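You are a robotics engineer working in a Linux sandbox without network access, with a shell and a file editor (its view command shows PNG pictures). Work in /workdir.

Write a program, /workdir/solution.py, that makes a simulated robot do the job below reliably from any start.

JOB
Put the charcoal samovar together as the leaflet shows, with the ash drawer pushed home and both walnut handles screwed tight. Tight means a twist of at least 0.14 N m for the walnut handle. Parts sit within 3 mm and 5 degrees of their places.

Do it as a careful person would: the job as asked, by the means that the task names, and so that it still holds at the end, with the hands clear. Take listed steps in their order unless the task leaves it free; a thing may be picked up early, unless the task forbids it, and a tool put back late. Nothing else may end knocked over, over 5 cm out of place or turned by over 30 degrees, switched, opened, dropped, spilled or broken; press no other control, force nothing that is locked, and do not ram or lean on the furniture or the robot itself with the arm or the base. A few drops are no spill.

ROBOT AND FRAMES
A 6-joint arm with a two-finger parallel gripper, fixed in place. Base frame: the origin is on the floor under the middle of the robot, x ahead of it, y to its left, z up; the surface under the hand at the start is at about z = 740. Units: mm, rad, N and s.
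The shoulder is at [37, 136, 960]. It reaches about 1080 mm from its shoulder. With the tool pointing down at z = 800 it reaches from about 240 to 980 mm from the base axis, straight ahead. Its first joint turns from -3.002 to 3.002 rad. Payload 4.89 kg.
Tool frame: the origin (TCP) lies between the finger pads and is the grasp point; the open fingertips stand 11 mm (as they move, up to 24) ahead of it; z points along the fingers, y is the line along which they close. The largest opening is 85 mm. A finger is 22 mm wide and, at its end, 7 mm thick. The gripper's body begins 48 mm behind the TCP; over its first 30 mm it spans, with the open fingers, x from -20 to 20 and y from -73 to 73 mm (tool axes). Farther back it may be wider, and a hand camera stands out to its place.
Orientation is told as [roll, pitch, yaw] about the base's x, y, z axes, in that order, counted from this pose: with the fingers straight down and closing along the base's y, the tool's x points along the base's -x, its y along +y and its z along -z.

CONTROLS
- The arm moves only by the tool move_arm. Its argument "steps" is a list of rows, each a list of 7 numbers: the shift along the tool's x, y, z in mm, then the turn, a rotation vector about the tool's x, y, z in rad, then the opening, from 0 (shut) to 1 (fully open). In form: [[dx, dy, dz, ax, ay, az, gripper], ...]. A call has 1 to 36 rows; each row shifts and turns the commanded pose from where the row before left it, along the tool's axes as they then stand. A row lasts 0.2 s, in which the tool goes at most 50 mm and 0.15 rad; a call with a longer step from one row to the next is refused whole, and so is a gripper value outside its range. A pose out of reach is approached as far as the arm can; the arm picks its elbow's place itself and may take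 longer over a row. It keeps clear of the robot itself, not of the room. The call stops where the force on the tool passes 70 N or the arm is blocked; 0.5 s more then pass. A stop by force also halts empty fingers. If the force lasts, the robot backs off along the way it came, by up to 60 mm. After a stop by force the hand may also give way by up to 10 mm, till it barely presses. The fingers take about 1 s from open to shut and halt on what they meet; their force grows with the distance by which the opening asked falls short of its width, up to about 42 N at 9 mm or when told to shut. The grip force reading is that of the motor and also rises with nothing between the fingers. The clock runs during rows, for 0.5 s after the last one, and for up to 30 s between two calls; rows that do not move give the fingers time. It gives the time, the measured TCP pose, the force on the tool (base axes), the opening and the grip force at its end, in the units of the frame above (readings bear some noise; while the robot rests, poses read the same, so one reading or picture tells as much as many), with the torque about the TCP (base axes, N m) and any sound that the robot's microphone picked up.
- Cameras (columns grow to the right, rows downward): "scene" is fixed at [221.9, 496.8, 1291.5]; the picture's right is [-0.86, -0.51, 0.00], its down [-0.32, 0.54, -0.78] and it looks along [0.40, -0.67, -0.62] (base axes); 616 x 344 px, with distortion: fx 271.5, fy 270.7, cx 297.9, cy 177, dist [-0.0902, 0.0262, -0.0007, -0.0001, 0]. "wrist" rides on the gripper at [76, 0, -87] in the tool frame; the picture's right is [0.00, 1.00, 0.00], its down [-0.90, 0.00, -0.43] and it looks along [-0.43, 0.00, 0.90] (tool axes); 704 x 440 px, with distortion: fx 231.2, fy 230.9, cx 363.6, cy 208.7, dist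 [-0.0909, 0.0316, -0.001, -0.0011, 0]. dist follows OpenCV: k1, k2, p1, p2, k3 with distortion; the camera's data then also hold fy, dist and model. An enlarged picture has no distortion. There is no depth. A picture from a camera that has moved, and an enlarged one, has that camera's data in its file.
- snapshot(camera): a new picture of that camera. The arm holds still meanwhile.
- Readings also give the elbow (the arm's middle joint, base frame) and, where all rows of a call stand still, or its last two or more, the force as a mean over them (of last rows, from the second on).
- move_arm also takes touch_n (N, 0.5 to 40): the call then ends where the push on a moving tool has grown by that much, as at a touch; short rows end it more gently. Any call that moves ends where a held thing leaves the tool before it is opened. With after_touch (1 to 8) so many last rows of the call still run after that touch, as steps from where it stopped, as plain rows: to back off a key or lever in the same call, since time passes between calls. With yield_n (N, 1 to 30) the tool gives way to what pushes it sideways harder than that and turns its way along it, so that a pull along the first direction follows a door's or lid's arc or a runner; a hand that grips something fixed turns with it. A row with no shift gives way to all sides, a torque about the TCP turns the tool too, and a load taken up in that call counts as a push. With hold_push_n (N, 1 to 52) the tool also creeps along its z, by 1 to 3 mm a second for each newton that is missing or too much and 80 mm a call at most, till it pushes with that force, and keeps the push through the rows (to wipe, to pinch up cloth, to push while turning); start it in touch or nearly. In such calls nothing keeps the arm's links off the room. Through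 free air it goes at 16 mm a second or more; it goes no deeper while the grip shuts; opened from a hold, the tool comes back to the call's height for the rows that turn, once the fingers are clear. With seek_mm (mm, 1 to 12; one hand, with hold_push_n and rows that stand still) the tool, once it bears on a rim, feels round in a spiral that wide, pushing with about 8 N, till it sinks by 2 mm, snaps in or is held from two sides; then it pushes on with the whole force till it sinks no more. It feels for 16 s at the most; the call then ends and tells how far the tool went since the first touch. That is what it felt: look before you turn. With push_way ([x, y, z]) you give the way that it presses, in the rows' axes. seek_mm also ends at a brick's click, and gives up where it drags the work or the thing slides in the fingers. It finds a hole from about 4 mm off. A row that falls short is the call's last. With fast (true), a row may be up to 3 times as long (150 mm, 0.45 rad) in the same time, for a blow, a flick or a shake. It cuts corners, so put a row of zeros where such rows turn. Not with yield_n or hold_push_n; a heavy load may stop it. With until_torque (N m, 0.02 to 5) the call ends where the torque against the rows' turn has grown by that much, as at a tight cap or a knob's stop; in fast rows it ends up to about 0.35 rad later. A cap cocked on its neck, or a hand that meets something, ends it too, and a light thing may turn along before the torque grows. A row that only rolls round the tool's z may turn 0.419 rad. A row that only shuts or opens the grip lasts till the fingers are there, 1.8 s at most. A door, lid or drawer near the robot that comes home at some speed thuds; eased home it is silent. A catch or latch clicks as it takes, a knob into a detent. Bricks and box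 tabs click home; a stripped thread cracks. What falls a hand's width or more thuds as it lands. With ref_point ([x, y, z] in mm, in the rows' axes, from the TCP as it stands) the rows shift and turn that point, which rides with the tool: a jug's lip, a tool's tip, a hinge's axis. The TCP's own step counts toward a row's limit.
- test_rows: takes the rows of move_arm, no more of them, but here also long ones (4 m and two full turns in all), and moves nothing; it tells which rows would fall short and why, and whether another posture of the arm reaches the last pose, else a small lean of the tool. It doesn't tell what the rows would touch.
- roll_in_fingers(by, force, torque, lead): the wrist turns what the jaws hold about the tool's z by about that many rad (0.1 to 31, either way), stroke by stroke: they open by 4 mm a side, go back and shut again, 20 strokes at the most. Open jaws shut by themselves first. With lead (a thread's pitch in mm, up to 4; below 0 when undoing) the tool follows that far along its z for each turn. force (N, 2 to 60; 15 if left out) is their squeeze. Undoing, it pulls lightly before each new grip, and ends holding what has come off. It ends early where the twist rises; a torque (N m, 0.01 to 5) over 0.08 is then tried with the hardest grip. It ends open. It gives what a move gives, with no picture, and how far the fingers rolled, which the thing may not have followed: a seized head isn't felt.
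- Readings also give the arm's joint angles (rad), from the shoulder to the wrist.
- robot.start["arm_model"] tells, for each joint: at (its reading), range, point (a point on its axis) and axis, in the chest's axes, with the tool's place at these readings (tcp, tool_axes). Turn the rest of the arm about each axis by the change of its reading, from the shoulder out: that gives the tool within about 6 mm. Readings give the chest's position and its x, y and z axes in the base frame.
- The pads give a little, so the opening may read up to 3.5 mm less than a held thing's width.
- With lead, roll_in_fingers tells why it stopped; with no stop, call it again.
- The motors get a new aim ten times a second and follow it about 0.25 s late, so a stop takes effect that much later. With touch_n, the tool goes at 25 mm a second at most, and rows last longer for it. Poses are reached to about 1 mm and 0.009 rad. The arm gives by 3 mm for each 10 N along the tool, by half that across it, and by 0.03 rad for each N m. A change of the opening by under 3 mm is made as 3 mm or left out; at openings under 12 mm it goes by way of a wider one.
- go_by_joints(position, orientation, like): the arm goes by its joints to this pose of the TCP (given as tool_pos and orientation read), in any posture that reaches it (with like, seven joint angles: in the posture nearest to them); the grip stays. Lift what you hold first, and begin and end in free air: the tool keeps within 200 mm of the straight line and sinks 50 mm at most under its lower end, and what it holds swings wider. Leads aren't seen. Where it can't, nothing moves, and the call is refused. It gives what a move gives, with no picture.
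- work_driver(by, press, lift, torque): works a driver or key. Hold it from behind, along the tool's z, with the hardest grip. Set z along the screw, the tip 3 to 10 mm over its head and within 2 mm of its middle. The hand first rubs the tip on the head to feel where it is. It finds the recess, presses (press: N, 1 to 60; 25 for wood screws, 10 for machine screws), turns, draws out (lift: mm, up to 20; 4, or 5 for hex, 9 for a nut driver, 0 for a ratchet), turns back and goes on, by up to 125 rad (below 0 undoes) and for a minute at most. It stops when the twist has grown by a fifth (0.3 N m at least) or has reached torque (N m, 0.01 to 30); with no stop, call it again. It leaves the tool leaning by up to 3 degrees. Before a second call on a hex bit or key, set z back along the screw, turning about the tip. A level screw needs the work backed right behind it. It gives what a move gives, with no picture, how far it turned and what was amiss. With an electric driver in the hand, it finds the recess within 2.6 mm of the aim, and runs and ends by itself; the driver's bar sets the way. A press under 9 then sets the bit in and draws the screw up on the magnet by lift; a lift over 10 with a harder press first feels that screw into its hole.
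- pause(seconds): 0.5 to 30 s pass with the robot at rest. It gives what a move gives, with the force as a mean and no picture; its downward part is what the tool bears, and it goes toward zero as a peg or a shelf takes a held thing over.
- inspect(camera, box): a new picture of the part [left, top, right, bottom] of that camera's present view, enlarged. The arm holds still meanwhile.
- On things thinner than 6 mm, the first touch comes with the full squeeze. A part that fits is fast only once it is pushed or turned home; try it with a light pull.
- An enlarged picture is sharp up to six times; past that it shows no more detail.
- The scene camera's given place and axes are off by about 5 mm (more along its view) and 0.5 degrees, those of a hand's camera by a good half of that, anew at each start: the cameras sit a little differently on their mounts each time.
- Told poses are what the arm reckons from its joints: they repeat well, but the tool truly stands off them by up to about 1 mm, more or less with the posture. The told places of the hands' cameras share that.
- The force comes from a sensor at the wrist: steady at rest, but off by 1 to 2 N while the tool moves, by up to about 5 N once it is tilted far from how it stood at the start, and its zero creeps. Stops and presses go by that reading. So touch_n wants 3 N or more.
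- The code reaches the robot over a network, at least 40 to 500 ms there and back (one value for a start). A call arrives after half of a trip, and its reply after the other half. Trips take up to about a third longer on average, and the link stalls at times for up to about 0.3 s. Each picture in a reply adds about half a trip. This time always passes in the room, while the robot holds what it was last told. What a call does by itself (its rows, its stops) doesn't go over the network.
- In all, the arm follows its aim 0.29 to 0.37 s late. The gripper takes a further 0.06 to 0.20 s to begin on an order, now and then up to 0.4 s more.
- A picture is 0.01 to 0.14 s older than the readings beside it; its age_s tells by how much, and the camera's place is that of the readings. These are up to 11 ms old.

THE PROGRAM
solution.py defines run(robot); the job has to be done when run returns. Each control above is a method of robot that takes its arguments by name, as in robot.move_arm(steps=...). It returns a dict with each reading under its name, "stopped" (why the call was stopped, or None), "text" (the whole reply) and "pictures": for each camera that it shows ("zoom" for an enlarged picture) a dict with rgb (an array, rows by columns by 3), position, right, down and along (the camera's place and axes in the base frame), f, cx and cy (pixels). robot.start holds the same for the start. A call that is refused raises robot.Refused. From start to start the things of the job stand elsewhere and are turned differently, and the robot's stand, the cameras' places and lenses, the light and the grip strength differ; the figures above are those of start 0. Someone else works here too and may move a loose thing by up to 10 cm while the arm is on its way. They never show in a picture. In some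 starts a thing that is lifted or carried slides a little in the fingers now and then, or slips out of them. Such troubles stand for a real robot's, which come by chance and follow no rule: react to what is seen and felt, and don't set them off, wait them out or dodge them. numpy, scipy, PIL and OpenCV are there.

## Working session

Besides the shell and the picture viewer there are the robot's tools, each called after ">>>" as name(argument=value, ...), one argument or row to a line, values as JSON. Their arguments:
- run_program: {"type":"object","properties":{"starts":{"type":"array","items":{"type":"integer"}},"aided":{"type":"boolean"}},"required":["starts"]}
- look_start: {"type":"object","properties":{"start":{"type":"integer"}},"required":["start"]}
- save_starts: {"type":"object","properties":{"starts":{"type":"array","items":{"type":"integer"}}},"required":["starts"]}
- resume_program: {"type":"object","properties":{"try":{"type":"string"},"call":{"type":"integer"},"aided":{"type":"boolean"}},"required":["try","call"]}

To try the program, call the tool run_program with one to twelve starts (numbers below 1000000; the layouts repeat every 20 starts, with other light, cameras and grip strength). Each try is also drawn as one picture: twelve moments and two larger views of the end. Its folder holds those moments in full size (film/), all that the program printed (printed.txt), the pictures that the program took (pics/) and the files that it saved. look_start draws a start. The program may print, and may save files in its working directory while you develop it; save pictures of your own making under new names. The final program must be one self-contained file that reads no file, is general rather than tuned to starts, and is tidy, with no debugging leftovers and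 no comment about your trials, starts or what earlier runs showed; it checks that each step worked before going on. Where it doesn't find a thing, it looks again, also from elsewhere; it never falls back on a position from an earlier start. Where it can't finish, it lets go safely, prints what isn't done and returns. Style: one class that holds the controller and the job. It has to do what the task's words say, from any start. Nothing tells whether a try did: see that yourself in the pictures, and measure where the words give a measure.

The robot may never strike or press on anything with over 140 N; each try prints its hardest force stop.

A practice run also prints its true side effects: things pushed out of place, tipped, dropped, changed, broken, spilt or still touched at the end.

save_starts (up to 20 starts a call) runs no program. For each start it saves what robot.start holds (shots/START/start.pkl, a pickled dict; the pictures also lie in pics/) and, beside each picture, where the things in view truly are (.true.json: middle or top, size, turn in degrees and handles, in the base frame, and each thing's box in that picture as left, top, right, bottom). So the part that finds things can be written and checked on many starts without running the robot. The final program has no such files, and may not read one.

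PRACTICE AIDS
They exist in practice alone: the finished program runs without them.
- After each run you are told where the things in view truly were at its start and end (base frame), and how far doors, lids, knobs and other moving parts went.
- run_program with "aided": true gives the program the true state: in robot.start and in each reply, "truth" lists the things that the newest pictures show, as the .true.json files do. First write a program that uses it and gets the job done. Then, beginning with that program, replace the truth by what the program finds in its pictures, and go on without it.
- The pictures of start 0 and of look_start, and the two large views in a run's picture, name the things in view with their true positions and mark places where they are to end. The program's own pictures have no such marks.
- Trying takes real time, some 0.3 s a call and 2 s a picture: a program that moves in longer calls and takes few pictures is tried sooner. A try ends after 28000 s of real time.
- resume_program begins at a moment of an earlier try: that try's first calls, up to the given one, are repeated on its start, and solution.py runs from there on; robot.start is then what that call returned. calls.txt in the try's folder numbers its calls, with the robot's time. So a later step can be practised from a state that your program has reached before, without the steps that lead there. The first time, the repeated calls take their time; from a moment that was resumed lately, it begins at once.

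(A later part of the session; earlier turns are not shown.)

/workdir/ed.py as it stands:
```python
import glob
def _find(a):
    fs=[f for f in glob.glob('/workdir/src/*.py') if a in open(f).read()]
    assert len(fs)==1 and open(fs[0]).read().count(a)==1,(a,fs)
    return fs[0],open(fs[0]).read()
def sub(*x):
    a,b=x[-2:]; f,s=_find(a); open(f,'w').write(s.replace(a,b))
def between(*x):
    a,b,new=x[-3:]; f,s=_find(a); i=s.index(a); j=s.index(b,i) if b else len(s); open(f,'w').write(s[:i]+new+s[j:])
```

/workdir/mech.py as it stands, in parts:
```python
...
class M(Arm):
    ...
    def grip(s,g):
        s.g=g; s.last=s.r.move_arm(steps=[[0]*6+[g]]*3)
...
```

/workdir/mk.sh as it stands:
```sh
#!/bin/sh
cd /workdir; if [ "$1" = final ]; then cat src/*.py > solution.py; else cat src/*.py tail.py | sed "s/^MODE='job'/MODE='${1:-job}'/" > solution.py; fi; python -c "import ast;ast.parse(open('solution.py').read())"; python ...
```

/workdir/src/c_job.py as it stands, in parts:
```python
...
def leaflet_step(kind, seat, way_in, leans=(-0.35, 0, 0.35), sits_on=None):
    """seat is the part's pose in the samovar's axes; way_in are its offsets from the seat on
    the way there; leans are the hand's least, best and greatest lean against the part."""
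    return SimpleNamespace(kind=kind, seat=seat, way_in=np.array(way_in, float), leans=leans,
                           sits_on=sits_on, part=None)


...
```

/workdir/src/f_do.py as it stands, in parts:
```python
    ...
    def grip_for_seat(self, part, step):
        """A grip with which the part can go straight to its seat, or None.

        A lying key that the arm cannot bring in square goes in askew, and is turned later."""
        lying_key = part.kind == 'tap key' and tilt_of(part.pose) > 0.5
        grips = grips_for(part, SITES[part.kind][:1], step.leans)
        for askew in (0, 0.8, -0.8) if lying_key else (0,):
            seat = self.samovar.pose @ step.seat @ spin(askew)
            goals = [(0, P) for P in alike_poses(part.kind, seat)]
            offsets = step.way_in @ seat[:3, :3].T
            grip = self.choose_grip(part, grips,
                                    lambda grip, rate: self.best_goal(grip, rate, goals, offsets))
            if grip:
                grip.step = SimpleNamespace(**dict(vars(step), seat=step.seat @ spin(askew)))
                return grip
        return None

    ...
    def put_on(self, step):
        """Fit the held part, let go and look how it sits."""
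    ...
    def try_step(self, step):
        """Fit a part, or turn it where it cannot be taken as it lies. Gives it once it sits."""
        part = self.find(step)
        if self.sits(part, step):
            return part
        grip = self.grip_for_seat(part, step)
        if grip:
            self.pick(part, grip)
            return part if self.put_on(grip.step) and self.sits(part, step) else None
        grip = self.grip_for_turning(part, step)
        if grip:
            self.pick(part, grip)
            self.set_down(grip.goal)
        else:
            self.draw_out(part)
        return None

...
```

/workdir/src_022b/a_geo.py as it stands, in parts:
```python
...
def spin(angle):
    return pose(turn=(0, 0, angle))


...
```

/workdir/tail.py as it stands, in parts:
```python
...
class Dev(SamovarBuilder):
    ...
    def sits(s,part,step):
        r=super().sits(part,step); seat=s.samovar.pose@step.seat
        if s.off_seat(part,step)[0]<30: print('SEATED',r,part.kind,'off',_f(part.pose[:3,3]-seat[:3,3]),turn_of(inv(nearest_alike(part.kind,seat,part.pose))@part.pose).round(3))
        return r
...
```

>>> run_program(
  starts=[1,17,12,18,3,15,0,8],
  aided=true,
)

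```text
start 1: the program ran to its end; ended at 460 s after 127 calls; force stops 0; side effects: none; picture: runs/024_start1/film.png
truly, at the start (base frame, mm): ash drawer middle [370.0, -259.0, 756.0], turned -90.0 degrees; drip bowl middle [360.0, 399.0, 758.0], turned -90.0 degrees; fire pipe middle [530.0, -335.0, 811.0], turned -90.0 degrees; tank lid middle [489.0, 362.0, 765.0], turned -90.0 degrees; pierced crown middle [528.0, -185.0, 761.0], turned -90.0 degrees; enamel teapot middle [372.0, 262.0, 778.0], turned -90.0 degrees; enamel teapot lid middle [504.0, 229.0, 759.0], turned -90.0 degrees; tap key middle [450.0, -345.0, 772.0], turned -90.0 degrees; walnut handle middle [450.0, -180.0, 766.0], turned 90.0 degrees; walnut handle middle [419.0, -250.0, 757.0], turned -168.0 degrees; slate samovar tray middle [444.0, 314.0, 747.0], turned -90.0 degrees; charcoal samovar middle [601.0, 30.0, 815.0], turned -90.0 degrees
truly, at the end (base frame, mm): ash drawer middle [370.0, -259.0, 756.0], turned -90.0 degrees; drip bowl middle [360.0, 399.0, 758.0], turned -90.0 degrees; fire pipe middle [530.0, -335.0, 811.0], turned -90.0 degrees; tank lid middle [489.0, 362.0, 765.0], turned -90.0 degrees; pierced crown middle [528.0, -185.0, 761.0], turned -90.0 degrees; enamel teapot middle [372.0, 262.0, 778.0], turned -90.0 degrees; enamel teapot lid middle [504.0, 229.0, 759.0], turned -90.0 degrees; tap key middle [547.0, 30.0, 843.0], turned -90.0 degrees; walnut handle middle [617.0, -126.0, 754.0], turned 39.0 degrees; walnut handle middle [643.0, -78.0, 885.0], turned 8.0 degrees; charcoal samovar middle [600.0, 30.0, 815.0], turned -90.0 degrees; samovar leaflet middle [918.0, -235.0, 873.0], turned -100.0 degrees; slate fittings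 tray middle [450.0, -260.0, 752.0], turned -90.0 degrees
Once DROP at row 23 of 30
Once more: the tap key slipped.
Once DROP at row 12 of 20
Once more: the walnut handle slipped.
Once DROP at row 18 of 23
Once more: the walnut handle slipped.
The samovar is put together.
END clock 460.0 cpu 322.717221457 MB 280

start 17: the program ran to its end; ended at 411 s after 117 calls; force stops 0; side effects: none; picture: runs/024_start17/film.png
truly, at the start (base frame, mm): ash drawer middle [570.0, -409.0, 756.0], turned -90.0 degrees; drip bowl middle [554.0, 257.0, 758.0], turned -92.0 degrees; fire pipe middle [730.0, -485.0, 811.0], turned -90.0 degrees; tank lid middle [682.0, 215.0, 765.0], turned -92.0 degrees; pierced crown middle [732.0, -406.0, 761.0], turned 73.0 degrees; enamel teapot middle [562.0, 119.0, 778.0], turned -92.0 degrees; enamel teapot lid middle [692.0, 81.0, 759.0], turned -92.0 degrees; tap key middle [650.0, -495.0, 772.0], turned -90.0 degrees; walnut handle middle [650.0, -330.0, 766.0], turned 90.0 degrees; walnut handle middle [650.0, -405.0, 766.0], turned 90.0 degrees; slate samovar tray middle [636.0, 168.0, 747.0], turned -92.0 degrees
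truly, at the end (base frame, mm): ash drawer middle [570.0, -409.0, 756.0], turned -90.0 degrees; drip bowl middle [554.0, 257.0, 758.0], turned -92.0 degrees; fire pipe middle [730.0, -485.0, 811.0], turned -90.0 degrees; tank lid middle [682.0, 215.0, 765.0], turned -92.0 degrees; pierced crown middle [732.0, -406.0, 761.0], turned 73.0 degrees; enamel teapot middle [562.0, 119.0, 778.0], turned -92.0 degrees; enamel teapot lid middle [692.0, 81.0, 759.0], turned -92.0 degrees; tap key middle [747.0, -120.0, 843.0], turned -91.0 degrees; walnut handle middle [843.0, -228.0, 885.0], turned -101.0 degrees; walnut handle middle [882.0, -350.0, 754.0], turned -35.0 degrees; charcoal samovar middle [801.0, -120.0, 815.0], turned -90.0 degrees; samovar leaflet middle [1117.0, -322.0, 873.0], turned -84.0 degrees; slate fittings tray middle [650.0, -410.0, 752.0], turned -90.0 degrees; orange napkin middle [919.0, -617.0, 758.0], its own corners [[927.0, -598.0, 741.0], [1021.0, -643.0, 741.0], [831.0, -607.0, 780.0], [783.0, -603.0, 741.0]], 22% lying open
Once DROP at row 26 of 30
Once more: the tap key slipped.
Once DROP at row 16 of 23
Once more: the walnut handle slipped.
Once DROP at row 16 of 20
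Once more: the walnut handle slipped.
The samovar is put together.
END clock 411.0 cpu 219.311950258 MB 292

start 12: the program ran to its end; ended at 759 s after 164 calls; force stops 0; side effects: none; picture: runs/024_start12/film.png
truly, at the start (base frame, mm): ash drawer middle [410.0, -401.0, 756.0], turned -91.0 degrees; drip bowl middle [393.0, 250.0, 758.0], turned -85.0 degrees; fire pipe middle [568.0, -481.0, 811.0], turned -91.0 degrees; tank lid middle [525.0, 224.0, 765.0], turned -85.0 degrees; pierced crown middle [570.0, -331.0, 761.0], turned -91.0 degrees; enamel teapot middle [417.0, 114.0, 778.0], turned -85.0 degrees; enamel teapot lid middle [551.0, 92.0, 759.0], turned -85.0 degrees; tap key middle [488.0, -489.0, 772.0], turned -91.0 degrees; walnut handle middle [492.0, -324.0, 766.0], turned 89.0 degrees; walnut handle middle [490.0, -399.0, 766.0], turned 89.0 degrees; slate fittings tray middle [490.0, -404.0, 752.0], turned -91.0 degrees
truly, at the end (base frame, mm): ash drawer middle [410.0, -401.0, 756.0], turned -91.0 degrees; drip bowl middle [393.0, 250.0, 758.0], turned -85.0 degrees; fire pipe middle [568.0, -481.0, 811.0], turned -91.0 degrees; tank lid middle [525.0, 224.0, 765.0], turned -85.0 degrees; pierced crown middle [570.0, -331.0, 761.0], turned -91.0 degrees; enamel teapot middle [417.0, 114.0, 778.0], turned -85.0 degrees; enamel teapot lid middle [551.0, 92.0, 759.0], turned -85.0 degrees; tap key middle [596.0, -120.0, 843.0], turned 99.0 degrees; walnut handle middle [693.0, -228.0, 885.0], turned -127.0 degrees; walnut handle middle [642.0, -287.0, 754.0], turned 89.0 degrees; charcoal samovar middle [651.0, -120.0, 815.0], turned -90.0 degrees; samovar leaflet middle [982.0, -351.0, 873.0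], turned -89.0 degrees
Once DROP at row 18 of 30
Once more: the tap key slipped.
Once DROP at row 12 of 22
Once more: the walnut handle slipped.
Once DROP at row 14 of 21
Once more: the walnut handle slipped.
The samovar is put together.
END clock 758.1 cpu 352.939167884 MB 293

start 18: the program ran to its end; ended at 295 s after 84 calls; force stops 0; side effects: none; picture: runs/024_start18/film.png
truly, at the start (base frame, mm): ash drawer middle [470.0, -359.0, 756.0], turned -90.0 degrees; drip bowl middle [446.0, 301.0, 758.0], turned -90.0 degrees; fire pipe middle [630.0, -435.0, 811.0], turned -90.0 degrees; tank lid middle [575.0, 265.0, 765.0], turned -90.0 degrees; pierced crown middle [628.0, -285.0, 761.0], turned -90.0 degrees; enamel teapot middle [460.0, 164.0, 778.0], turned -90.0 degrees; enamel teapot lid middle [592.0, 132.0, 759.0], turned -90.0 degrees; tap key middle [550.0, -445.0, 772.0], turned -90.0 degrees; walnut handle middle [550.0, -280.0, 766.0], turned 90.0 degrees; walnut handle middle [575.0, -365.0, 757.0], turned 126.0 degrees; slate fittings tray middle [550.0, -360.0, 752.0], turned -90.0 degrees
truly, at the end (base frame, mm): ash drawer middle [470.0, -359.0, 756.0], turned -90.0 degrees; drip bowl middle [446.0, 301.0, 758.0], turned -90.0 degrees; fire pipe middle [630.0, -435.0, 811.0], turned -90.0 degrees; tank lid middle [575.0, 265.0, 765.0], turned -90.0 degrees; pierced crown middle [628.0, -285.0, 761.0], turned -90.0 degrees; enamel teapot middle [460.0, 164.0, 778.0], turned -90.0 degrees; enamel teapot lid middle [592.0, 132.0, 759.0], turned -90.0 degrees; tap key middle [646.0, -70.0, 843.0], turned -90.0 degrees; walnut handle middle [743.0, -178.0, 885.0], turned 144.0 degrees; walnut handle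 middle [577.0, -363.0, 757.0], turned 36.0 degrees; charcoal samovar middle [700.0, -70.0, 815.0], turned -90.0 degrees; samovar leaflet middle [1040.0, -288.0, 873.0], turned -91.0 degrees; slate fittings tray middle [550.0, -360.0, 752.0], turned -90.0 degrees
Once DROP at row 16 of 30
Once more: the tap key slipped.
Once DROP at row 12 of 21
Once more: the walnut handle slipped.
The samovar is put together.
END clock 294.6 cpu 76.98183295 MB 271

start 3: the program ran to its end; ended at 364 s after 105 calls; force stops 0; side effects: none; picture: runs/024_start3/film.png
truly, at the start (base frame, mm): ash drawer middle [520.0, -409.0, 756.0], turned -90.0 degrees; drip bowl middle [521.0, 270.0, 758.0], turned -93.0 degrees; fire pipe middle [680.0, -485.0, 811.0], turned -90.0 degrees; tank lid middle [648.0, 226.0, 765.0], turned -93.0 degrees; pierced crown middle [684.0, -397.0, 761.0], turned -178.0 degrees; enamel teapot middle [526.0, 132.0, 778.0], turned -93.0 degrees; enamel teapot lid middle [656.0, 92.0, 759.0], turned -93.0 degrees; tap key middle [600.0, -495.0, 772.0], turned -90.0 degrees; walnut handle middle [600.0, -330.0, 766.0], turned 90.0 degrees; walnut handle middle [568.0, -385.0, 757.0], turned -77.0 degrees; charcoal samovar middle [751.0, -120.0, 815.0], turned -90.0 degrees; slate samovar tray middle [601.0, 181.0, 747.0], turned -93.0 degrees
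truly, at the end (base frame, mm): ash drawer middle [520.0, -409.0, 756.0], turned -90.0 degrees; drip bowl middle [521.0, 270.0, 758.0], turned -93.0 degrees; fire pipe middle [680.0, -485.0, 811.0], turned -90.0 degrees; tank lid middle [648.0, 226.0, 765.0], turned -93.0 degrees; pierced crown middle [684.0, -397.0, 761.0], turned -178.0 degrees; enamel teapot middle [526.0, 132.0, 778.0], turned -93.0 degrees; enamel teapot lid middle [656.0, 92.0, 759.0], turned -93.0 degrees; tap key middle [697.0, -120.0, 843.0], turned -90.0 degrees; walnut handle middle [669.0, -203.0, 758.0], turned -38.0 degrees; walnut handle middle [793.0, -228.0, 885.0], turned 168.0 degrees; charcoal samovar middle [750.0, -120.0, 815.0], turned -90.0 degrees; samovar leaflet middle [1097.0, -316.0, 873.0], turned -94.0 degrees; slate fittings tray middle [600.0, -410.0, 752.0], turned -90.0 degrees
Once DROP at row 16 of 30
Once more: the tap key slipped.
Once DROP at row 14 of 19
Once more: the walnut handle slipped.
Once more: the walnut handle is no longer there.
Once DROP at row 13 of 21
Once more: the walnut handle slipped.
The samovar is put together.
END clock 364.0 cpu 113.288158653 MB 274

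start 15: the program ran to its end; ended at 362 s after 93 calls; force stops 0; side effects: none; picture: runs/024_start15/film.png
truly, at the start (base frame, mm): ash drawer middle [370.0, -459.0, 756.0], turned -90.0 degrees; drip bowl middle [369.0, 185.0, 758.0], turned -80.0 degrees; fire pipe middle [530.0, -535.0, 811.0], turned -90.0 degrees; tank lid middle [503.0, 172.0, 765.0], turned -80.0 degrees; pierced crown middle [529.0, -403.0, 761.0], turned 165.0 degrees; enamel teapot middle [407.0, 53.0, 778.0], turned -80.0 degrees; enamel teapot lid middle [542.0, 44.0, 759.0], turned -80.0 degrees; tap key middle [450.0, -545.0, 772.0], turned -90.0 degrees; walnut handle middle [450.0, -380.0, 766.0], turned 90.0 degrees; walnut handle middle [430.0, -429.0, 757.0], turned -142.0 degrees; charcoal samovar middle [601.0, -170.0, 815.0], turned -90.0 degrees; slate samovar tray middle [468.0, 117.0, 747.0], turned -80.0 degrees; slate fittings tray middle [450.0, -460.0, 752.0], turned -90.0 degrees
truly, at the end (base frame, mm): drip bowl middle [369.0, 185.0, 758.0], turned -80.0 degrees; fire pipe middle [530.0, -535.0, 811.0], turned -90.0 degrees; tank lid middle [503.0, 172.0, 765.0], turned -80.0 degrees; pierced crown middle [529.0, -403.0, 761.0], turned 165.0 degrees; enamel teapot middle [407.0, 53.0, 778.0], turned -80.0 degrees; enamel teapot lid middle [542.0, 44.0, 759.0], turned -80.0 degrees; tap key middle [547.0, -170.0, 843.0], turned -90.0 degrees; walnut handle middle [643.0, -278.0, 885.0], turned -150.0 degrees; walnut handle middle [431.0, -431.0, 757.0], turned -53.0 degrees; charcoal samovar middle [601.0, -170.0, 815.0], turned -90.0 degrees; samovar leaflet middle [929.0, -382.0, 873.0], turned -95.0 degrees; slate fittings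 tray middle [450.0, -460.0, 752.0], turned -90.0 degrees; orange napkin middle [719.0, -667.0, 758.0], its own corners [[728.0, -648.0, 741.0], [822.0, -692.0, 741.0], [632.0, -657.0, 780.0], [583.0, -653.0, 741.0]], 22% lying open
Once DROP at row 21 of 30
Once more: the tap key slipped.
Once DROP at row 11 of 20
Once more: the walnut handle slipped.
The samovar is put together.
END clock 361.4 cpu 210.745174215 MB 287

start 0: the program ran to its end; ended at 302 s after 84 calls; force stops 0; side effects: none; picture: runs/024_start0/film.png
truly, at the start (base frame, mm): ash drawer middle [418.0, -296.0, 756.0], turned -95.0 degrees; drip bowl middle [405.0, 360.0, 758.0], turned -91.0 degrees; fire pipe middle [571.0, -385.0, 811.0], turned -95.0 degrees; tank lid middle [534.0, 321.0, 765.0], turned -91.0 degrees; pierced crown middle [582.0, -235.0, 761.0], turned -95.0 degrees; enamel teapot middle [417.0, 222.0, 778.0], turned -91.0 degrees; enamel teapot lid middle [548.0, 188.0, 759.0], turned -91.0 degrees; tap key middle [490.0, -388.0, 772.0], turned -95.0 degrees; walnut handle middle [504.0, -224.0, 766.0], turned 85.0 degrees; walnut handle middle [468.0, -275.0, 757.0], turned -83.0 degrees; slate samovar tray middle [489.0, 274.0, 747.0], turned -91.0 degrees; charcoal samovar middle [651.0, -20.0, 815.0], turned -90.0 degrees
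truly, at the end (base frame, mm): ash drawer middle [418.0, -296.0, 756.0], turned -95.0 degrees; drip bowl middle [405.0, 360.0, 758.0], turned -91.0 degrees; fire pipe middle [571.0, -385.0, 811.0], turned -95.0 degrees; tank lid middle [534.0, 321.0, 765.0], turned -91.0 degrees; pierced crown middle [582.0, -235.0, 761.0], turned -95.0 degrees; enamel teapot middle [417.0, 222.0, 778.0], turned -91.0 degrees; enamel teapot lid middle [548.0, 188.0, 759.0], turned -91.0 degrees; tap key middle [597.0, -20.0, 843.0], turned -90.0 degrees; walnut handle middle [693.0, -128.0, 885.0], turned -86.0 degrees; walnut handle middle [471.0, -274.0, 757.0], turned 7.0 degrees; charcoal samovar middle [650.0, -20.0, 815.0], turned -90.0 degrees; samovar leaflet middle [942.0, -253.0, 873.0], turned -77.0 degrees; slate fittings tray middle [498.0, -303.0, 752.0], turned -95.0 degrees
Once DROP at row 17 of 30
Once more: the tap key slipped.
Once DROP at row 11 of 20
Once more: the walnut handle slipped.
The samovar is put together.
END clock 301.8 cpu 84.4202937 MB 280

start 8: the program ran to its end; ended at 355 s after 93 calls; force stops 0; side effects: none; picture: runs/024_start8/film.png
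truly, at the start (base frame, mm): ash drawer middle [414.0, -405.0, 756.0], turned -92.0 degrees; drip bowl middle [413.0, 246.0, 758.0], turned -90.0 degrees; fire pipe middle [571.0, -486.0, 811.0], turned -92.0 degrees; tank lid middle [542.0, 210.0, 765.0], turned -90.0 degrees; pierced crown middle [574.0, -336.0, 761.0], turned -92.0 degrees; enamel teapot middle [427.0, 109.0, 778.0], turned -90.0 degrees; enamel teapot lid middle [559.0, 77.0, 759.0], turned -90.0 degrees; tap key middle [491.0, -493.0, 772.0], turned -92.0 degrees; walnut handle middle [497.0, -329.0, 766.0], turned 88.0 degrees; walnut handle middle [553.0, -406.0, 757.0], turned 108.0 degrees; charcoal samovar middle [651.0, -120.0, 815.0], turned -90.0 degrees; slate samovar tray middle [498.0, 162.0, 747.0], turned -90.0 degrees
truly, at the end (base frame, mm): ash drawer middle [414.0, -405.0, 756.0], turned -92.0 degrees; drip bowl middle [413.0, 246.0, 758.0], turned -90.0 degrees; fire pipe middle [571.0, -486.0, 811.0], turned -92.0 degrees; tank lid middle [542.0, 210.0, 765.0], turned -90.0 degrees; pierced crown middle [574.0, -336.0, 761.0], turned -92.0 degrees; enamel teapot middle [427.0, 109.0, 778.0], turned -90.0 degrees; enamel teapot lid middle [559.0, 77.0, 759.0], turned -90.0 degrees; tap key middle [596.0, -120.0, 843.0], turned -89.0 degrees; walnut handle middle [693.0, -228.0, 885.0], turned -71.0 degrees; walnut handle middle [551.0, -407.0, 757.0], turned -162.0 degrees; charcoal samovar middle [650.0, -120.0, 815.0], turned -90.0 degrees; slate fittings tray middle [494.0, -408.0, 752.0], turned -92.0 degrees; samovar leaflet middle [994.0, -400.0, 873.0], turned -93.0 degrees; orange napkin middle [769.0, -617.0, 758.0], its own corners [[778.0, -598.0, 741.0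], [872.0, -642.0, 741.0], [682.0, -607.0, 780.0], [633.0, -603.0, 741.0]], 22% lying open
Once DROP at row 22 of 30
Once more: the tap key slipped.
Once DROP at row 12 of 21
Once more: the walnut handle slipped.
The samovar is put together.
END clock 355.2 cpu 219.763557853 MB 281
```

```bash
cd /workdir; for s in 1 17 12 18 3 15 0 8; do echo "=== $s"; grep -n "DROP\|PICK tap\|Once\|Stopped\|SEATED.*key\|END" runs/024_start$s/log.txt | cut -c1-170 | head -70; done; grep -n -A75 "PICK tap key" runs/024_start12/log.txt | tail -150 | cut -c1-250 | grep -n -B30 -A3 "SEATED True tap"
```

```text
=== 1
39:PICK tap key [450.3, -345.4, 744.4] tilt 0.00 cost 0.06 open 54 [ 0.01  0.   -0.16] -> [-0.    0.   -0.16]
48:Once DROP at row 23 of 30
50:Once more: the tap key slipped.
75:PICK tap key [535.9, -11.6, 752.4] tilt 0.00 cost 0.87 open 45 [ 0.07  0.04 -0.63] -> [-0.   -0.   -0.63]
117:SEATED True tap key off [0.4, -0.1, -0.3] [ 0.005  0.002 -0.034]
130:Once DROP at row 12 of 20
132:Once more: the walnut handle slipped.
151:Once DROP at row 18 of 23
153:Once more: the walnut handle slipped.
192:END clock 460.0 cpu 322.717221457 MB 280
=== 17
38:PICK tap key [649.8, -494.6, 744.1] tilt 0.00 cost 0.06 open 54 [-0.   -0.   -0.16] -> [-0.   -0.   -0.16]
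47:Once DROP at row 26 of 30
49:Once more: the tap key slipped.
55:PICK tap key [770.1, -260.2, 753.5] tilt 1.75 cost 0.42 open 32 [ 1.2  -0.02  0.01] -> [-0.   -0.04  0.04]
78:PICK tap key [681.2, -333.8, 758.1] tilt 1.78 cost 3.67 open 45 [-0.02  0.01  0.52] -> [ 0.11  0.14 -1.25]
101:SEATED True tap key off [0.5, -0.2, -0.5] [ 0.003 -0.002  0.004]
114:Once DROP at row 16 of 23
116:Once more: the walnut handle slipped.
135:Once DROP at row 16 of 20
137:Once more: the walnut handle slipped.
177:END clock 411.0 cpu 219.311950258 MB 292
=== 12
37:PICK tap key [488.2, -488.8, 744.1] tilt 0.00 cost 0.07 open 54 [-0.03 -0.   -0.16] -> [ 0.   -0.   -0.16]
46:Once DROP at row 18 of 30
48:Once more: the tap key slipped.
54:PICK tap key [536.2, -248.4, 751.4] tilt 1.66 cost 3.57 open 54 [ 2.73 -0.28 -0.66] -> [ 0.07  0.07 -0.94]
84:SEATED True tap key off [-0.0, 0.7, -0.7] [-0.001  0.005  0.008]
97:Once DROP at row 12 of 22
99:Once more: the walnut handle slipped.
136:Once DROP at row 14 of 21
138:Once more: the walnut handle slipped.
250:END clock 758.1 cpu 352.939167884 MB 293
=== 18
38:PICK tap key [550.1, -445.8, 741.5] tilt 0.00 cost 0.06 open 54 [ 0.    0.   -0.16] -> [-0.   -0.   -0.16]
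47:Once DROP at row 16 of 30
49:Once more: the tap key slipped.
55:PICK tap key [604.0, -243.5, 741.5] tilt 0.00 cost 1.19 open 54 [ 0.01  0.   -0.16] -> [-0.   -0.   -0.16]
78:SEATED True tap key off [0.1, -0.2, -1.1] [-0.004  0.011  0.001]
91:Once DROP at row 12 of 21
93:Once more: the walnut handle slipped.
132:END clock 294.6 cpu 76.98183295 MB 271
=== 3
37:PICK tap key [600.5, -494.5, 744.1] tilt 0.00 cost 0.06 open 54 [-0.   -0.   -0.16] -> [ 0.    0.   -0.16]
46:Once DROP at row 16 of 30
48:Once more: the tap key slipped.
55:PICK tap key [653.3, -291.4, 744.1] tilt 0.00 cost 0.06 open 54 [-0.02 -0.   -0.16] -> [ 0.    0.   -0.16]
78:SEATED True tap key off [-0.3, -0.3, -0.5] [-0.004  0.007 -0.012]
91:Once DROP at row 14 of 19
93:Once more: the walnut handle slipped.
108:Once more: the walnut handle is no longer there.
124:Once DROP at row 13 of 21
126:Once more: the walnut handle slipped.
165:END clock 364.0 cpu 113.288158653 MB 274
=== 15
41:PICK tap key [449.7, -544.8, 742.7] tilt 0.00 cost 0.06 open 54 [ 0.    0.   -0.16] -> [-0.    0.   -0.16]
50:Once DROP at row 21 of 30
52:Once more: the tap key slipped.
74:PICK tap key [528.1, -238.5, 750.7] tilt 0.00 cost 0.09 open 54 [ 0.1   0.02 -0.16] -> [-0.    0.   -0.16]
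97:SEATED True tap key off [-0.1, -0.3, -0.2] [ 0.005 -0.003 -0.005]
110:Once DROP at row 11 of 20
112:Once more: the walnut handle slipped.
144:END clock 361.4 cpu 210.745174215 MB 287
=== 0
38:PICK tap key [490.4, -387.4, 744.1] tilt 0.00 cost 0.08 open 54 [-0.08 -0.01 -0.16] -> [-0.   -0.   -0.16]
47:Once DROP at row 17 of 30
49:Once more: the tap key slipped.
55:PICK tap key [555.8, -160.2, 740.1] tilt 0.00 cost 0.07 open 54 [ 0.04  0.01 -0.16] -> [-0.   -0.   -0.16]
78:SEATED True tap key off [-0.4, -0.2, -0.6] [-0.003 -0.001 -0.006]
91:Once DROP at row 11 of 20
93:Once more: the walnut handle slipped.
132:END clock 301.8 cpu 84.4202937 MB 280
=== 8
38:PICK tap key [489.6, -493.4, 743.3] tilt 0.00 cost 0.07 open 54 [-0.04 -0.01 -0.16] -> [ 0.    0.   -0.16]
47:Once DROP at row 22 of 30
49:Once more: the tap key slipped.
71:PICK tap key [580.6, -170.7, 751.3] tilt 0.00 cost 0.54 open 54 [-0.06 -0.03 -0.47] -> [ 0.    0.   -0.47]
94:SEATED True tap key off [0.3, -0.1, -0.8] [0.    0.017 0.012]
107:Once DROP at row 12 of 21
109:Once more: the walnut handle slipped.
146:END clock 355.2 cpu 219.763557853 MB 281
18-54:PICK tap key [536.2, -248.4, 751.4] tilt 1.66 cost 3.57 open 54 [ 2.73 -0.28 -0.66] -> [ 0.07  0.07 -0.94]
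19-55-      cpu 17.3 | amovar:l s0.62 e0.74 c0.75 d[-0.2, 0.8, 1.7] t0/0 | tray:l s0.66 e0.85 c0.72 d[-5.6, 576.9, -4.6] t0/0 | tray:l s0.50 e0.95 c0.81 d[0.2, 0.1, -4.5] t0/0 | p bowl:l s0.17 e0.65 c0.71 d[-0.3, 1.3, 0.0] t0/0 | ap key:l s1.00 e0.61 c0
20-56-   #37 t163 move_arm n36  [461.7, -216.2, 925.6] [0.094, 0.691, 2.894] F[0.7, 0.1, 0.4] gap 54.4   
21-57-   #38 t165 move_arm n5  [459.4, -215.5, 926.2] [0.0, 0.71, 2.73] F[1.1, -0.2, -0.1] gap 54.4   
22-58-   #39 t172 move_arm n26 {'touch_n': 8} [459.9, -215.2, 803.2] [0.007, 0.719, 2.735] F[1.2, 0.3, 0.2] gap 54.4   
23-59-   #40 picture 15 f=777
24-60-      cpu 0.4 | tray:l s0.20 e0.45 c0.66 d[0.2, 0.1, -4.5] t0/0 | ap key:l s1.00 e0.82 c0.85 d[-0.6, 0.7, 0.6] t100/101
25-61-   #41 t174 move_arm n4  [466.0, -214.9, 791.2] [0.05, 0.801, 2.715] F[0.8, 0.1, -0.2] gap 54.4   
26-62-   #42 t177 move_arm n9 {'touch_n': 6} [487.9, -225.7, 765.5] [0.051, 0.801, 2.707] F[0.9, 0.3, 0.2] gap 54.4   
27-63-   #43 t179 move_arm n2  [487.9, -225.7, 765.5] [0.051, 0.801, 2.707] F[0.8, 0.6, 0.5] gap 32.0   
28-64-   #44 t188 move_arm n36  [576.4, -121.0, 953.3] [0.014, -0.946, 0.065] F[0.2, 0.1, -0.8] gap 32.0   
29-65-   #45 t189 move_arm n1  [576.4, -121.0, 953.3] [0.014, -0.946, 0.065] F[0.3, 0.2, -1.1] gap 32.0   
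30-66-   #46 t192 move_arm n12 {'touch_n': 8} [576.2, -120.9, 898.6] [-0.002, -0.942, 0.077] F[0.9, 0.7, -0.4] gap 32.0   
31-67-   #47 picture 16 f=386
32-68-      in hand shift [0.1, 0.9, 1.5] turn [-0.005  0.055  0.007]
33-69-      samovar True [0.6, 0.2, -0.1] -0.0012
34-70-      cpu 0.2 | amovar:l s0.77 e0.77 c0.93 d[0.3, 1.1, 1.6] t0/0 | ap key:h s0.99 e0.74 c0.96 d[0.3, 0.6, 0.1] t3/1
35-71-   #48 t194 move_arm n2 {'touch_n': 8} [574.3, -121.6, 896.7] [-0.005, -0.998, 0.075] F[0.6, 0.3, -0.5] gap 32.0   
36-72-   #49 picture 17 f=398
37-73-      in hand shift [-0.4, 0.1, 0.4] turn [-0.     0.032 -0.   ]
38-74-      samovar True [0.3, -0.3, 0.1] -0.0015
39-75-      cpu 0.2 | amovar:l s0.72 e0.76 c0.86 d[0.6, 0.8, 1.8] t0/0 | ap key:h s0.99 e0.76 c0.95 d[1.3, 1.0, 0.6] t2/2
40-76-   #50 t197 move_arm n2 {'touch_n': 8} [573.1, -121.5, 895.4] [-0.01, -1.025, 0.08] F[0.8, 0.3, -0.9] gap 32.0   
41-77-   #51 t200 move_arm n14 {'touch_n': 5} [572.7, -121.4, 865.0] [-0.012, -1.025, 0.082] F[0.1, 0.7, 0.6] gap 32.0  stopped in row 13: the force on the tool changed by as much as was ask 
42-78-   #52 t202 move_arm n4 {'touch_n': 10} [573.1, -121.4, 864.8] [-0.012, -1.026, 0.082] F[0.2, -0.2, 0.8] gap 32.0  stopped in row 3: the force on the tool changed by as much as was aske 
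43-79-      push_home True off seat [-0.5, 0.3, 0.1]
44-80-   #53 t204 move_arm n2  [573.0, -121.5, 864.8] [-0.01, -1.028, 0.08] F[0.1, 0.2, 0.3] gap 54.0   
45-81-   #54 t206 move_arm n9  [530.9, -124.7, 890.2] [-0.013, -1.028, 0.082] F[0.6, 0.6, -0.6] gap 54.0   
46-82-   #55 picture 18 f=480
47-83-      samovar True [0.0, 0.0, 0.0] 0.0
48:84-SEATED True tap key off [-0.0, 0.7, -0.7] [-0.001  0.005  0.008]
49-85-      cpu 0.3 | amovar:l s0.72 e0.74 c0.84 d[0.6, 0.8, 1.8] t0/0 | ap key:s s0.74 e0.77 c0.99 d[1.2, 1.6, -0.4] t0/0
50-86-   #56 t212 move_arm n18  [466.3, -399.3, 945.8] [0.005, -0.3, -0.002] F[0.0, 0.9, 0.3] gap 85.0   
51-87-   #57 picture 19 f=480
```

```bash
cd /workdir && cat > p2.py <<'E'
from ed import *
sub('''                grip.step = SimpleNamespace(**dict(vars(step), seat=step.seat @ spin(askew)))
                return grip
''','''                stage = leaflet_step(part.kind, step.seat @ spin(askew), step.way_in)
                grip.step = stage if lying_key else step
                return grip
''')
sub('''            return part if self.put_on(grip.step) and self.sits(part, step) else None''','''            # A key that went in from the side is judged later, by a look from above.
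            judged = self.put_on(grip.step) and grip.step is step
            return part if judged and self.sits(part, step) else None''')
E
python p2.py; cat res.py; sed -n 136,252p runs/024_start12/log.txt | grep -v "^   #.*move_arm" | cut -c1-220 | head -90
```

```text
# res.py run n first last [mode]: build solution.py to resume at picture n
import sys,pickle,base64,os,re,numpy as np
from scipy.spatial.transform import Rotation
run,n,a,b=sys.argv[1],*map(int,sys.argv[2:5]); os.system('./mk.sh '+(sys.argv[5] if len(sys.argv)>5 else 'job'))
d=pickle.load(open(f'runs/{run}/v{n:03d}.pkl','rb')); log=open(f'runs/{run}/log.txt').read()
if 'start' not in d:
    st=pickle.load(open(f"shots/{run.split('start')[1]}/start.pkl",'rb')); w=st['pictures']['wrist']; st['pictures']={'wrist':dict(w,rgb=np.zeros((*w['rgb'].shape[:2],0)))}; st.pop('truth',0)
    m=re.findall(r'CALIB True \[.*?\] (\[.*?\]) \[(.*?)\]',log)[-1]; E=np.eye(4); E[:3,3]=eval(m[0]); E[:3,:3]=Rotation.from_rotvec([float(x) for x in m[1].split()]).as_matrix()
    d.update(start=st,mount_error=E,gains=None,seats=None)
d.pop('image'); d.pop('truth'); d.pop('grip'); d['span']=(a,b)
s=open('solution.py').read().replace('\nSTATE=None\n','\nSTATE=%r\n'%base64.b64encode(pickle.dumps(d)).decode()); open('solution.py','w').write(s)
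print('call',re.search(r'#(\d+) picture %d '%n,log).group(1))
Once DROP at row 14 of 21
Once more: the walnut handle slipped.
   #92 picture 31 f=386
      cpu 0.3 | amovar:l s0.98 e0.77 c0.74 d[0.6, 0.8, 1.8] t0/0 | tray:l s0.40 e0.92 c0.73 d[0.2, 0.1, -4.5] t0/0 | ap key:s s0.86 e0.47 c0.77 d[1.2, 1.6, -0.4] t0/0 |  crown:l s1.00 e0.91 c0.77 d[-0.3, 0.3, 0.1] t0/0
   #94 picture 32 f=387
      cpu 7.5 | amovar:l s0.73 e0.76 c0.71 d[0.6, 0.8, 1.8] t0/0 | tray:l s0.44 e0.89 c0.74 d[-5.6, 576.9, -4.6] t0/0 | tray:l s0.33 e0.93 c0.85 d[0.2, 0.1, -4.5] t0/0 | ap key:s s0.69 e0.43 c0.81 d[1.2, 1.6, -0.4] t0/0 
   #96 picture 33 f=387
      cpu 4.7 | amovar:l s0.92 e0.76 c0.68 d[0.6, 0.8, 1.8] t0/0 | holder:l s1.00 e0.80 c0.64  | tray:l s0.67 e0.87 c0.70 d[0.2, 0.1, -4.5] t0/0 | ap key:s s1.00 e0.40 c0.66 d[1.2, 1.6, -0.4] t0/0 | handle:l s1.00 e0.72 
   #98 picture 34 f=387
      cpu 4.6 | amovar:l s0.96 e0.79 c0.73 d[0.6, 0.8, 1.8] t0/0 | holder:l s0.12 e0.78 c0.87  | tray:l s0.49 e0.93 c0.82 d[0.2, 0.1, -4.5] t0/0 | ap key:s s0.94 e0.45 c0.79 d[1.2, 1.6, -0.4] t0/0 | handle:l s1.00 e0.60 
   #101 picture 35 f=387
      cpu 6.1 | amovar:l s0.89 e0.76 c0.83 d[0.6, 0.8, 1.8] t0/0 | tray:l s0.22 e0.86 c0.70 d[-5.6, 576.9, -4.6] t0/0 | tray:l s0.35 e0.93 c0.80 d[0.2, 0.1, -4.5] t0/0 | ap key:s s0.74 e0.58 c0.88 d[1.2, 1.6, -0.4] t0/0 
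   #103 picture 36 f=387
      cpu 0.3 | amovar:l s0.98 e0.78 c0.68 d[0.6, 0.8, 1.8] t0/0 | tray:l s0.32 e0.88 c0.77  | tray:l s0.45 e0.88 c0.74  | ap key:s s0.98 e0.40 c0.62 d[1.2, 1.6, -0.4] t0/0 | handle:l s1.00 e0.68 c0.40 d[-1.0, -0.1, 0.1]
   #105 picture 37 f=386
      cpu 27.0 | amovar:l s0.98 e0.79 c0.70 d[0.6, 0.8, 1.8] t0/0 | tray:l s0.72 e0.91 c0.70  | tray:l s0.17 e0.89 c0.78  | ap key:s s0.90 e0.48 c0.34 d[1.2, 1.6, -0.4] t0/0 | handle:l s1.00 e0.73 c0.51 d[-0.2, -0.5, 0.1
   #107 picture 38 f=387
      cpu 25.5 | amovar:l s0.97 e0.78 c0.68 d[0.6, 0.8, 1.8] t0/0 | holder:l s1.00 e0.76 c0.67  | tray:l s0.81 e0.87 c0.67  | drawer:l s1.00 e0.78 c0.38 d[0.3, 0.3, -0.1] t0/0 | ap key:s s1.00 e0.45 c0.70 d[1.2, 1.6, -0.
   #109 picture 39 f=386
PICK walnut handle [656.9, -243.6, 740.1] tilt 0.00 cost 0.56 open 49 [ 1.04  0.27 -0.16] -> [-0.    0.   -0.31]
      cpu 25.1 | amovar:l s1.00 e0.81 c0.71 d[0.6, 0.8, 1.8] t0/0 | holder:l s1.00 e0.75 c0.69  | tray:l s0.47 e0.92 c0.71  | tray:l s0.62 e0.91 c0.72  | ap key:s s1.00 e0.45 c0.68 d[1.2, 1.6, -0.4] t0/0 | handle:l s1.00
   #112 picture 40 f=884
      cpu 0.3 | handle:l s1.00 e0.69 c0.83 d[0.4, 1.0, 0.0] t0/0
   #118 picture 41 f=1098
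      in hand shift [0.3, 0.8, -0.7] turn [-0.001 -0.002 -0.003]
      cpu 0.1 | handle:h s0.98 e0.75 c0.65 d[0.7, 1.2, 0.1] t0/0 |  crown:l s0.11 e0.71 c0.76 d[-0.3, 0.4, 0.1] t0/0
   #124 picture 42 f=386
      cpu 0.2 | amovar:l s0.84 e0.76 c0.72 d[0.6, 0.8, 1.8] t0/0 | holder:l s0.51 e0.84 c0.73  | tray:l s0.46 e0.94 c0.79 d[0.2, 0.1, -4.5] t0/0 | ap key:s s0.82 e0.53 c0.94 d[1.2, 1.6, -0.4] t0/0 | handle:l s0.57 e0.76 
   #126 picture 43 f=387
      cpu 5.4 | amovar:l s0.61 e0.71 c0.85 d[0.6, 0.8, 1.8] t0/0 | tray:l s0.48 e0.90 c0.72 d[-5.6, 576.9, -4.6] t0/0 | tray:l s0.53 e0.93 c0.82 d[0.2, 0.1, -4.5] t0/0 | ap key:s s0.65 e0.49 c0.88 d[1.2, 1.6, -0.4] t0/0 
   #128 picture 44 f=386
      cpu 4.8 | amovar:l s0.74 e0.78 c0.67 d[0.6, 0.8, 1.8] t0/0 | holder:l s1.00 e0.80 c0.62  | tray:l s0.67 e0.91 c0.68 d[0.2, 0.1, -4.5] t0/0 | drawer:l s0.76 e0.80 c0.51 d[0.3, 0.3, -0.1] t0/0 | ap key:s s0.94 e0.41 
   #130 picture 45 f=387
      cpu 4.3 | amovar:l s0.88 e0.79 c0.76 d[0.6, 0.8, 1.8] t0/0 | holder:l s1.00 e0.74 c0.62  | tray:l s0.57 e0.92 c0.82 d[0.2, 0.1, -4.5] t0/0 | ap key:s s0.88 e0.44 c0.81 d[1.2, 1.6, -0.4] t0/0 | handle:l s0.86 e0.78 
   #133 picture 46 f=387
      cpu 5.2 | amovar:l s0.75 e0.75 c0.88 d[0.6, 0.8, 1.8] t0/0 | tray:l s0.24 e0.84 c0.68 d[-5.6, 576.9, -4.6] t0/0 | tray:l s0.32 e0.90 c0.77 d[0.2, 0.1, -4.5] t0/0 | ap key:s s0.73 e0.53 c0.86 d[1.2, 1.6, -0.4] t0/0 
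   #135 picture 47 f=386
      cpu 0.2 | amovar:l s0.99 e0.76 c0.67 d[0.6, 0.8, 1.8] t0/0 | tray:l s0.32 e0.88 c0.73  | tray:l s0.45 e0.88 c0.74  | ap key:s s0.98 e0.37 c0.63 d[1.2, 1.6, -0.4] t0/0 | e pipe:l s0.28 e0.80 c0.55 d[0.9, 0.1, 0.6] t
   #137 picture 48 f=385
      cpu 24.1 | amovar:l s0.98 e0.80 c0.70 d[0.6, 0.8, 1.8] t0/0 | tray:l s0.72 e0.91 c0.72  | tray:l s0.17 e0.89 c0.81  | ap key:s s0.93 e0.47 c0.28 d[1.2, 1.6, -0.4] t0/0 | nk lid:l s1.00 e0.81 c0.76 d[-0.8, 1.0, 0.2]
   #139 picture 49 f=386
      cpu 25.4 | amovar:l s0.97 e0.77 c0.68 d[0.6, 0.8, 1.8] t0/0 | holder:l s1.00 e0.76 c0.67  | tray:l s0.82 e0.88 c0.63  | drawer:l s1.00 e0.79 c0.38 d[0.3, 0.3, -0.1] t0/0 | ap key:s s1.00 e0.44 c0.71 d[1.2, 1.6, -0.
   #141 picture 50 f=388
PICK walnut handle [475.5, -344.1, 744.1] tilt 0.00 cost 0.05 open 49 [0.01 0.   0.  ] -> [ 0.78  0.   -0.  ]
      cpu 5.2 | amovar:l s1.00 e0.80 c0.73 d[0.6, 0.8, 1.8] t0/0 | holder:l s1.00 e0.76 c0.67  | tray:l s0.49 e0.91 c0.69  | tray:l s0.64 e0.91 c0.75  | ap key:s s1.00 e0.44 c0.68 d[1.2, 1.6, -0.4] t0/0 | handle:l s1.00 
   #144 picture 51 f=787
      cpu 0.2 | tray:l s0.15 e0.66 c0.88 d[0.2, 0.1, -4.5] t0/0 | handle:l s1.00 e0.83 c0.61 d[0.8, 0.3, 0.2] t0/0
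   #150 picture 52 f=652
      in hand shift [-0.7, 0.5, 0.6] turn [ 0.004  0.002 -0.   ]
      samovar True [-0.7, 0.9, -0.3] 0.0021
      cpu 0.1 | amovar:l s0.33 e0.82 c0.84 d[-0.0, 1.5, 1.5] t0/0 | handle:h s0.99 e0.70 c0.59 d[0.2, 1.7, -0.5] t1/0
      push_home True off seat [-0.1, -0.0, 6.1]
   #153 t717 roll_in_fingers n0 {'by': 4, 'force': 15, 'torque': 0.2, 'lead': 1.0} [692.6, -227.5, 907.9] [-0.005, -0.002, 3.065] F[-0.7, 0.8, 1.4] gap 39.2 3.997  
   #156 picture 53 f=514
      samovar True [0.0, 0.0, 0.0] 0.0
SEATED False walnut handle off [-3.8, -0.5, -3.9] [-0.004  0.016  0.   ]
      cpu 0.2 | amovar:l s0.70 e0.80 c0.69 d[-0.0, 1.5, 1.5] t0/0 | tray:l s0.39 e0.87 c0.77 d[0.2, 0.1, -4.5] t0/0 | handle:l s1.00 e0.62 c0.56 d[-3.0, 0.9, -3.9] t1/0 | handle:l s1.00 e0.31 c0.66 d[-3.2, 9.3, 0.3] t93/
   #158 picture 54 f=482
      cpu 0.3 | amovar:l s0.83 e0.83 c0.70 d[-0.0, 1.5, 1.5] t0/0 | tray:l s0.26 e0.92 c0.85 d[0.2, 0.1, -4.5] t0/0 | ap key:s s0.93 e0.42 c0.80 d[1.5, 2.1, -0.7] t0/0 | handle:l s1.00 e0.73 c0.49 d[1.9, 0.9, -2.9] t1/0 
   #160 picture 55 f=386
      cpu 7.5 | amovar:l s0.96 e0.79 c0.69 d[-0.0, 1.5, 1.5] t0/0 | tray:l s0.63 e0.90 c0.65 d[-5.6, 576.9, -4.6] t0/0 | tray:l s0.29 e0.91 c0.86 d[0.2, 0.1, -4.5] t0/0 | ap key:s s0.83 e0.51 c0.53 d[1.5, 2.1, -0.7] t0/0
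   #162 picture 56 f=386
      cpu 6.6 | amovar:l s0.90 e0.82 c0.72 d[-0.0, 1.5, 1.5] t0/0 | holder:l s1.00 e0.79 c0.66  | tray:l s0.68 e0.89 c0.72  | drawer:l s0.97 e0.80 c0.44 d[0.3, 0.3, -0.1] t0/0 | ap key:s s1.00 e0.40 c0.70 d[1.5, 2.1, -0.
   #164 picture 57 f=386
SEATED True walnut handle off [-0.3, -0.1, -1.4] [0.006 0.008 0.   ]
The samovar is put together.
      cpu 4.4 | amovar:l s0.99 e0.81 c0.72 d[-0.0, 1.5, 1.5] t0/0 | holder:l s1.00 e0.73 c0.65  | tray:l s0.41 e0.89 c0.69  | tray:l s0.60 e0.92 c0.78  | ap key:s s0.98 e0.50 c0.70 d[1.5, 2.1, -0.7] t0/0 | handle:s s1.00
END clock 758.1 cpu 352.939167884 MB 293
```

```bash
cd /workdir && python res.py 023_start1 42 2 3
```

```text
call 150
```

>>> resume_program(
  try="023_start1",
  call=150,
  aided=true,
)

```text
start 1: the program ran to its end; ended at 671 s after 46 calls; force stops 0; side effects: none; picture: runs/025_start1/film.png
truly, at the start (base frame, mm): ash drawer middle [370.0, -259.0, 756.0], turned -90.0 degrees; drip bowl middle [360.0, 399.0, 758.0], turned -90.0 degrees; fire pipe middle [530.0, -335.0, 811.0], turned -90.0 degrees; tank lid middle [489.0, 362.0, 765.0], turned -90.0 degrees; pierced crown middle [528.0, -185.0, 761.0], turned -90.0 degrees; enamel teapot middle [372.0, 262.0, 778.0], turned -90.0 degrees; enamel teapot lid middle [504.0, 229.0, 759.0], turned -90.0 degrees; tap key middle [450.0, -345.0, 772.0], turned -90.0 degrees; walnut handle middle [450.0, -180.0, 766.0], turned 90.0 degrees; walnut handle middle [419.0, -250.0, 757.0], turned -168.0 degrees; slate samovar tray middle [444.0, 314.0, 747.0], turned -90.0 degrees; charcoal samovar middle [601.0, 30.0, 815.0], turned -90.0 degrees
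truly, at the end (base frame, mm): ash drawer middle [614.0, 0.0, 764.0], turned -135.0 degrees; drip bowl middle [517.0, 30.0, 766.0], turned -97.0 degrees; fire pipe middle [530.0, -335.0, 811.0], turned -90.0 degrees; tank lid middle [489.0, 362.0, 765.0], turned -90.0 degrees; pierced crown middle [528.0, -185.0, 761.0], turned -90.0 degrees; enamel teapot middle [372.0, 261.0, 778.0], turned -90.0 degrees; enamel teapot lid middle [504.0, 229.0, 759.0], turned -90.0 degrees; tap key middle [547.0, 30.0, 843.0], turned 91.0 degrees; walnut handle middle [450.0, -180.0, 766.0], turned 90.0 degrees; walnut handle middle [420.0, -253.0, 757.0], turned -78.0 degrees; charcoal samovar middle [601.0, 30.0, 815.0], turned -90.0 degrees; slate fittings tray middle [450.0, -260.0, 752.0], turned -90.0 degrees
The samovar is put together.
END clock 670.5 cpu 17.569820126 MB 224
```

```bash
cd /workdir && grep -n "PICK\|SEATED\|push_home\|Once" runs/025_start1/log.txt | cut -c1-200; python res.py 023_start18 58 3 5
```

```text
7:PICK tap key [362.1, -186.9, 758.2] tilt 1.77 cost 3.58 open 54 [ 0.03 -0.01  0.51] -> [ 0.67  0.78 -0.98]
30:      push_home True off seat [0.4, 0.4, -0.5]
41:SEATED False tap key off [0.3, -0.2, -1.2] [0.001 0.011 0.795]
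42:PICK tap key [547.6, 30.5, 814.5] tilt 0.01 cost 1.29 open 54 [ 0.79  0.23 -0.23] -> [-0.   -0.   -0.31]
61:      push_home True off seat [0.4, -0.6, -0.5]
66:SEATED True tap key off [-0.1, -0.5, -0.6] [-0.001  0.005  0.011]
call 203
```

>>> resume_program(
  try="023_start18",
  call=203,
  aided=true,
)

```text
start 18: the program ran to its end; ended at 1491 s after 140 calls; force stops 0; side effects: none; picture: runs/026_start18/film.png
truly, at the start (base frame, mm): ash drawer middle [470.0, -359.0, 756.0], turned -90.0 degrees; drip bowl middle [446.0, 301.0, 758.0], turned -90.0 degrees; fire pipe middle [630.0, -435.0, 811.0], turned -90.0 degrees; tank lid middle [575.0, 265.0, 765.0], turned -90.0 degrees; pierced crown middle [628.0, -285.0, 761.0], turned -90.0 degrees; enamel teapot middle [460.0, 164.0, 778.0], turned -90.0 degrees; enamel teapot lid middle [592.0, 132.0, 759.0], turned -90.0 degrees; tap key middle [550.0, -445.0, 772.0], turned -90.0 degrees; walnut handle middle [550.0, -280.0, 766.0], turned 90.0 degrees; walnut handle middle [575.0, -365.0, 757.0], turned 126.0 degrees; slate fittings tray middle [550.0, -360.0, 752.0], turned -90.0 degrees
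truly, at the end (base frame, mm): ash drawer middle [713.0, -99.0, 764.0], turned -136.0 degrees; drip bowl middle [617.0, -70.0, 766.0], turned -93.0 degrees; fire pipe middle [630.0, -434.0, 811.0], turned -90.0 degrees; tank lid middle [575.0, 265.0, 765.0], turned -90.0 degrees; pierced crown middle [627.0, -284.0, 761.0], turned -90.0 degrees; enamel teapot middle [460.0, 164.0, 778.0], turned -90.0 degrees; enamel teapot lid middle [592.0, 132.0, 759.0], turned -90.0 degrees; tap key middle [647.0, -70.0, 843.0], turned 92.0 degrees; walnut handle middle [743.0, -178.0, 880.0], turned -80.0 degrees; walnut handle middle [743.0, 38.0, 880.0], turned -114.0 degrees; charcoal samovar middle [701.0, -70.0, 815.0], turned -90.0 degrees; slate fittings tray middle [549.0, -359.0, 752.0], turned -90.0 degrees
Once more: the walnut handle lies otherwise than it seemed.
Once more: the handle does not sit on the axis of the hand.
The samovar is put together.
END clock 1489.9 cpu 69.267454722 MB 241
```

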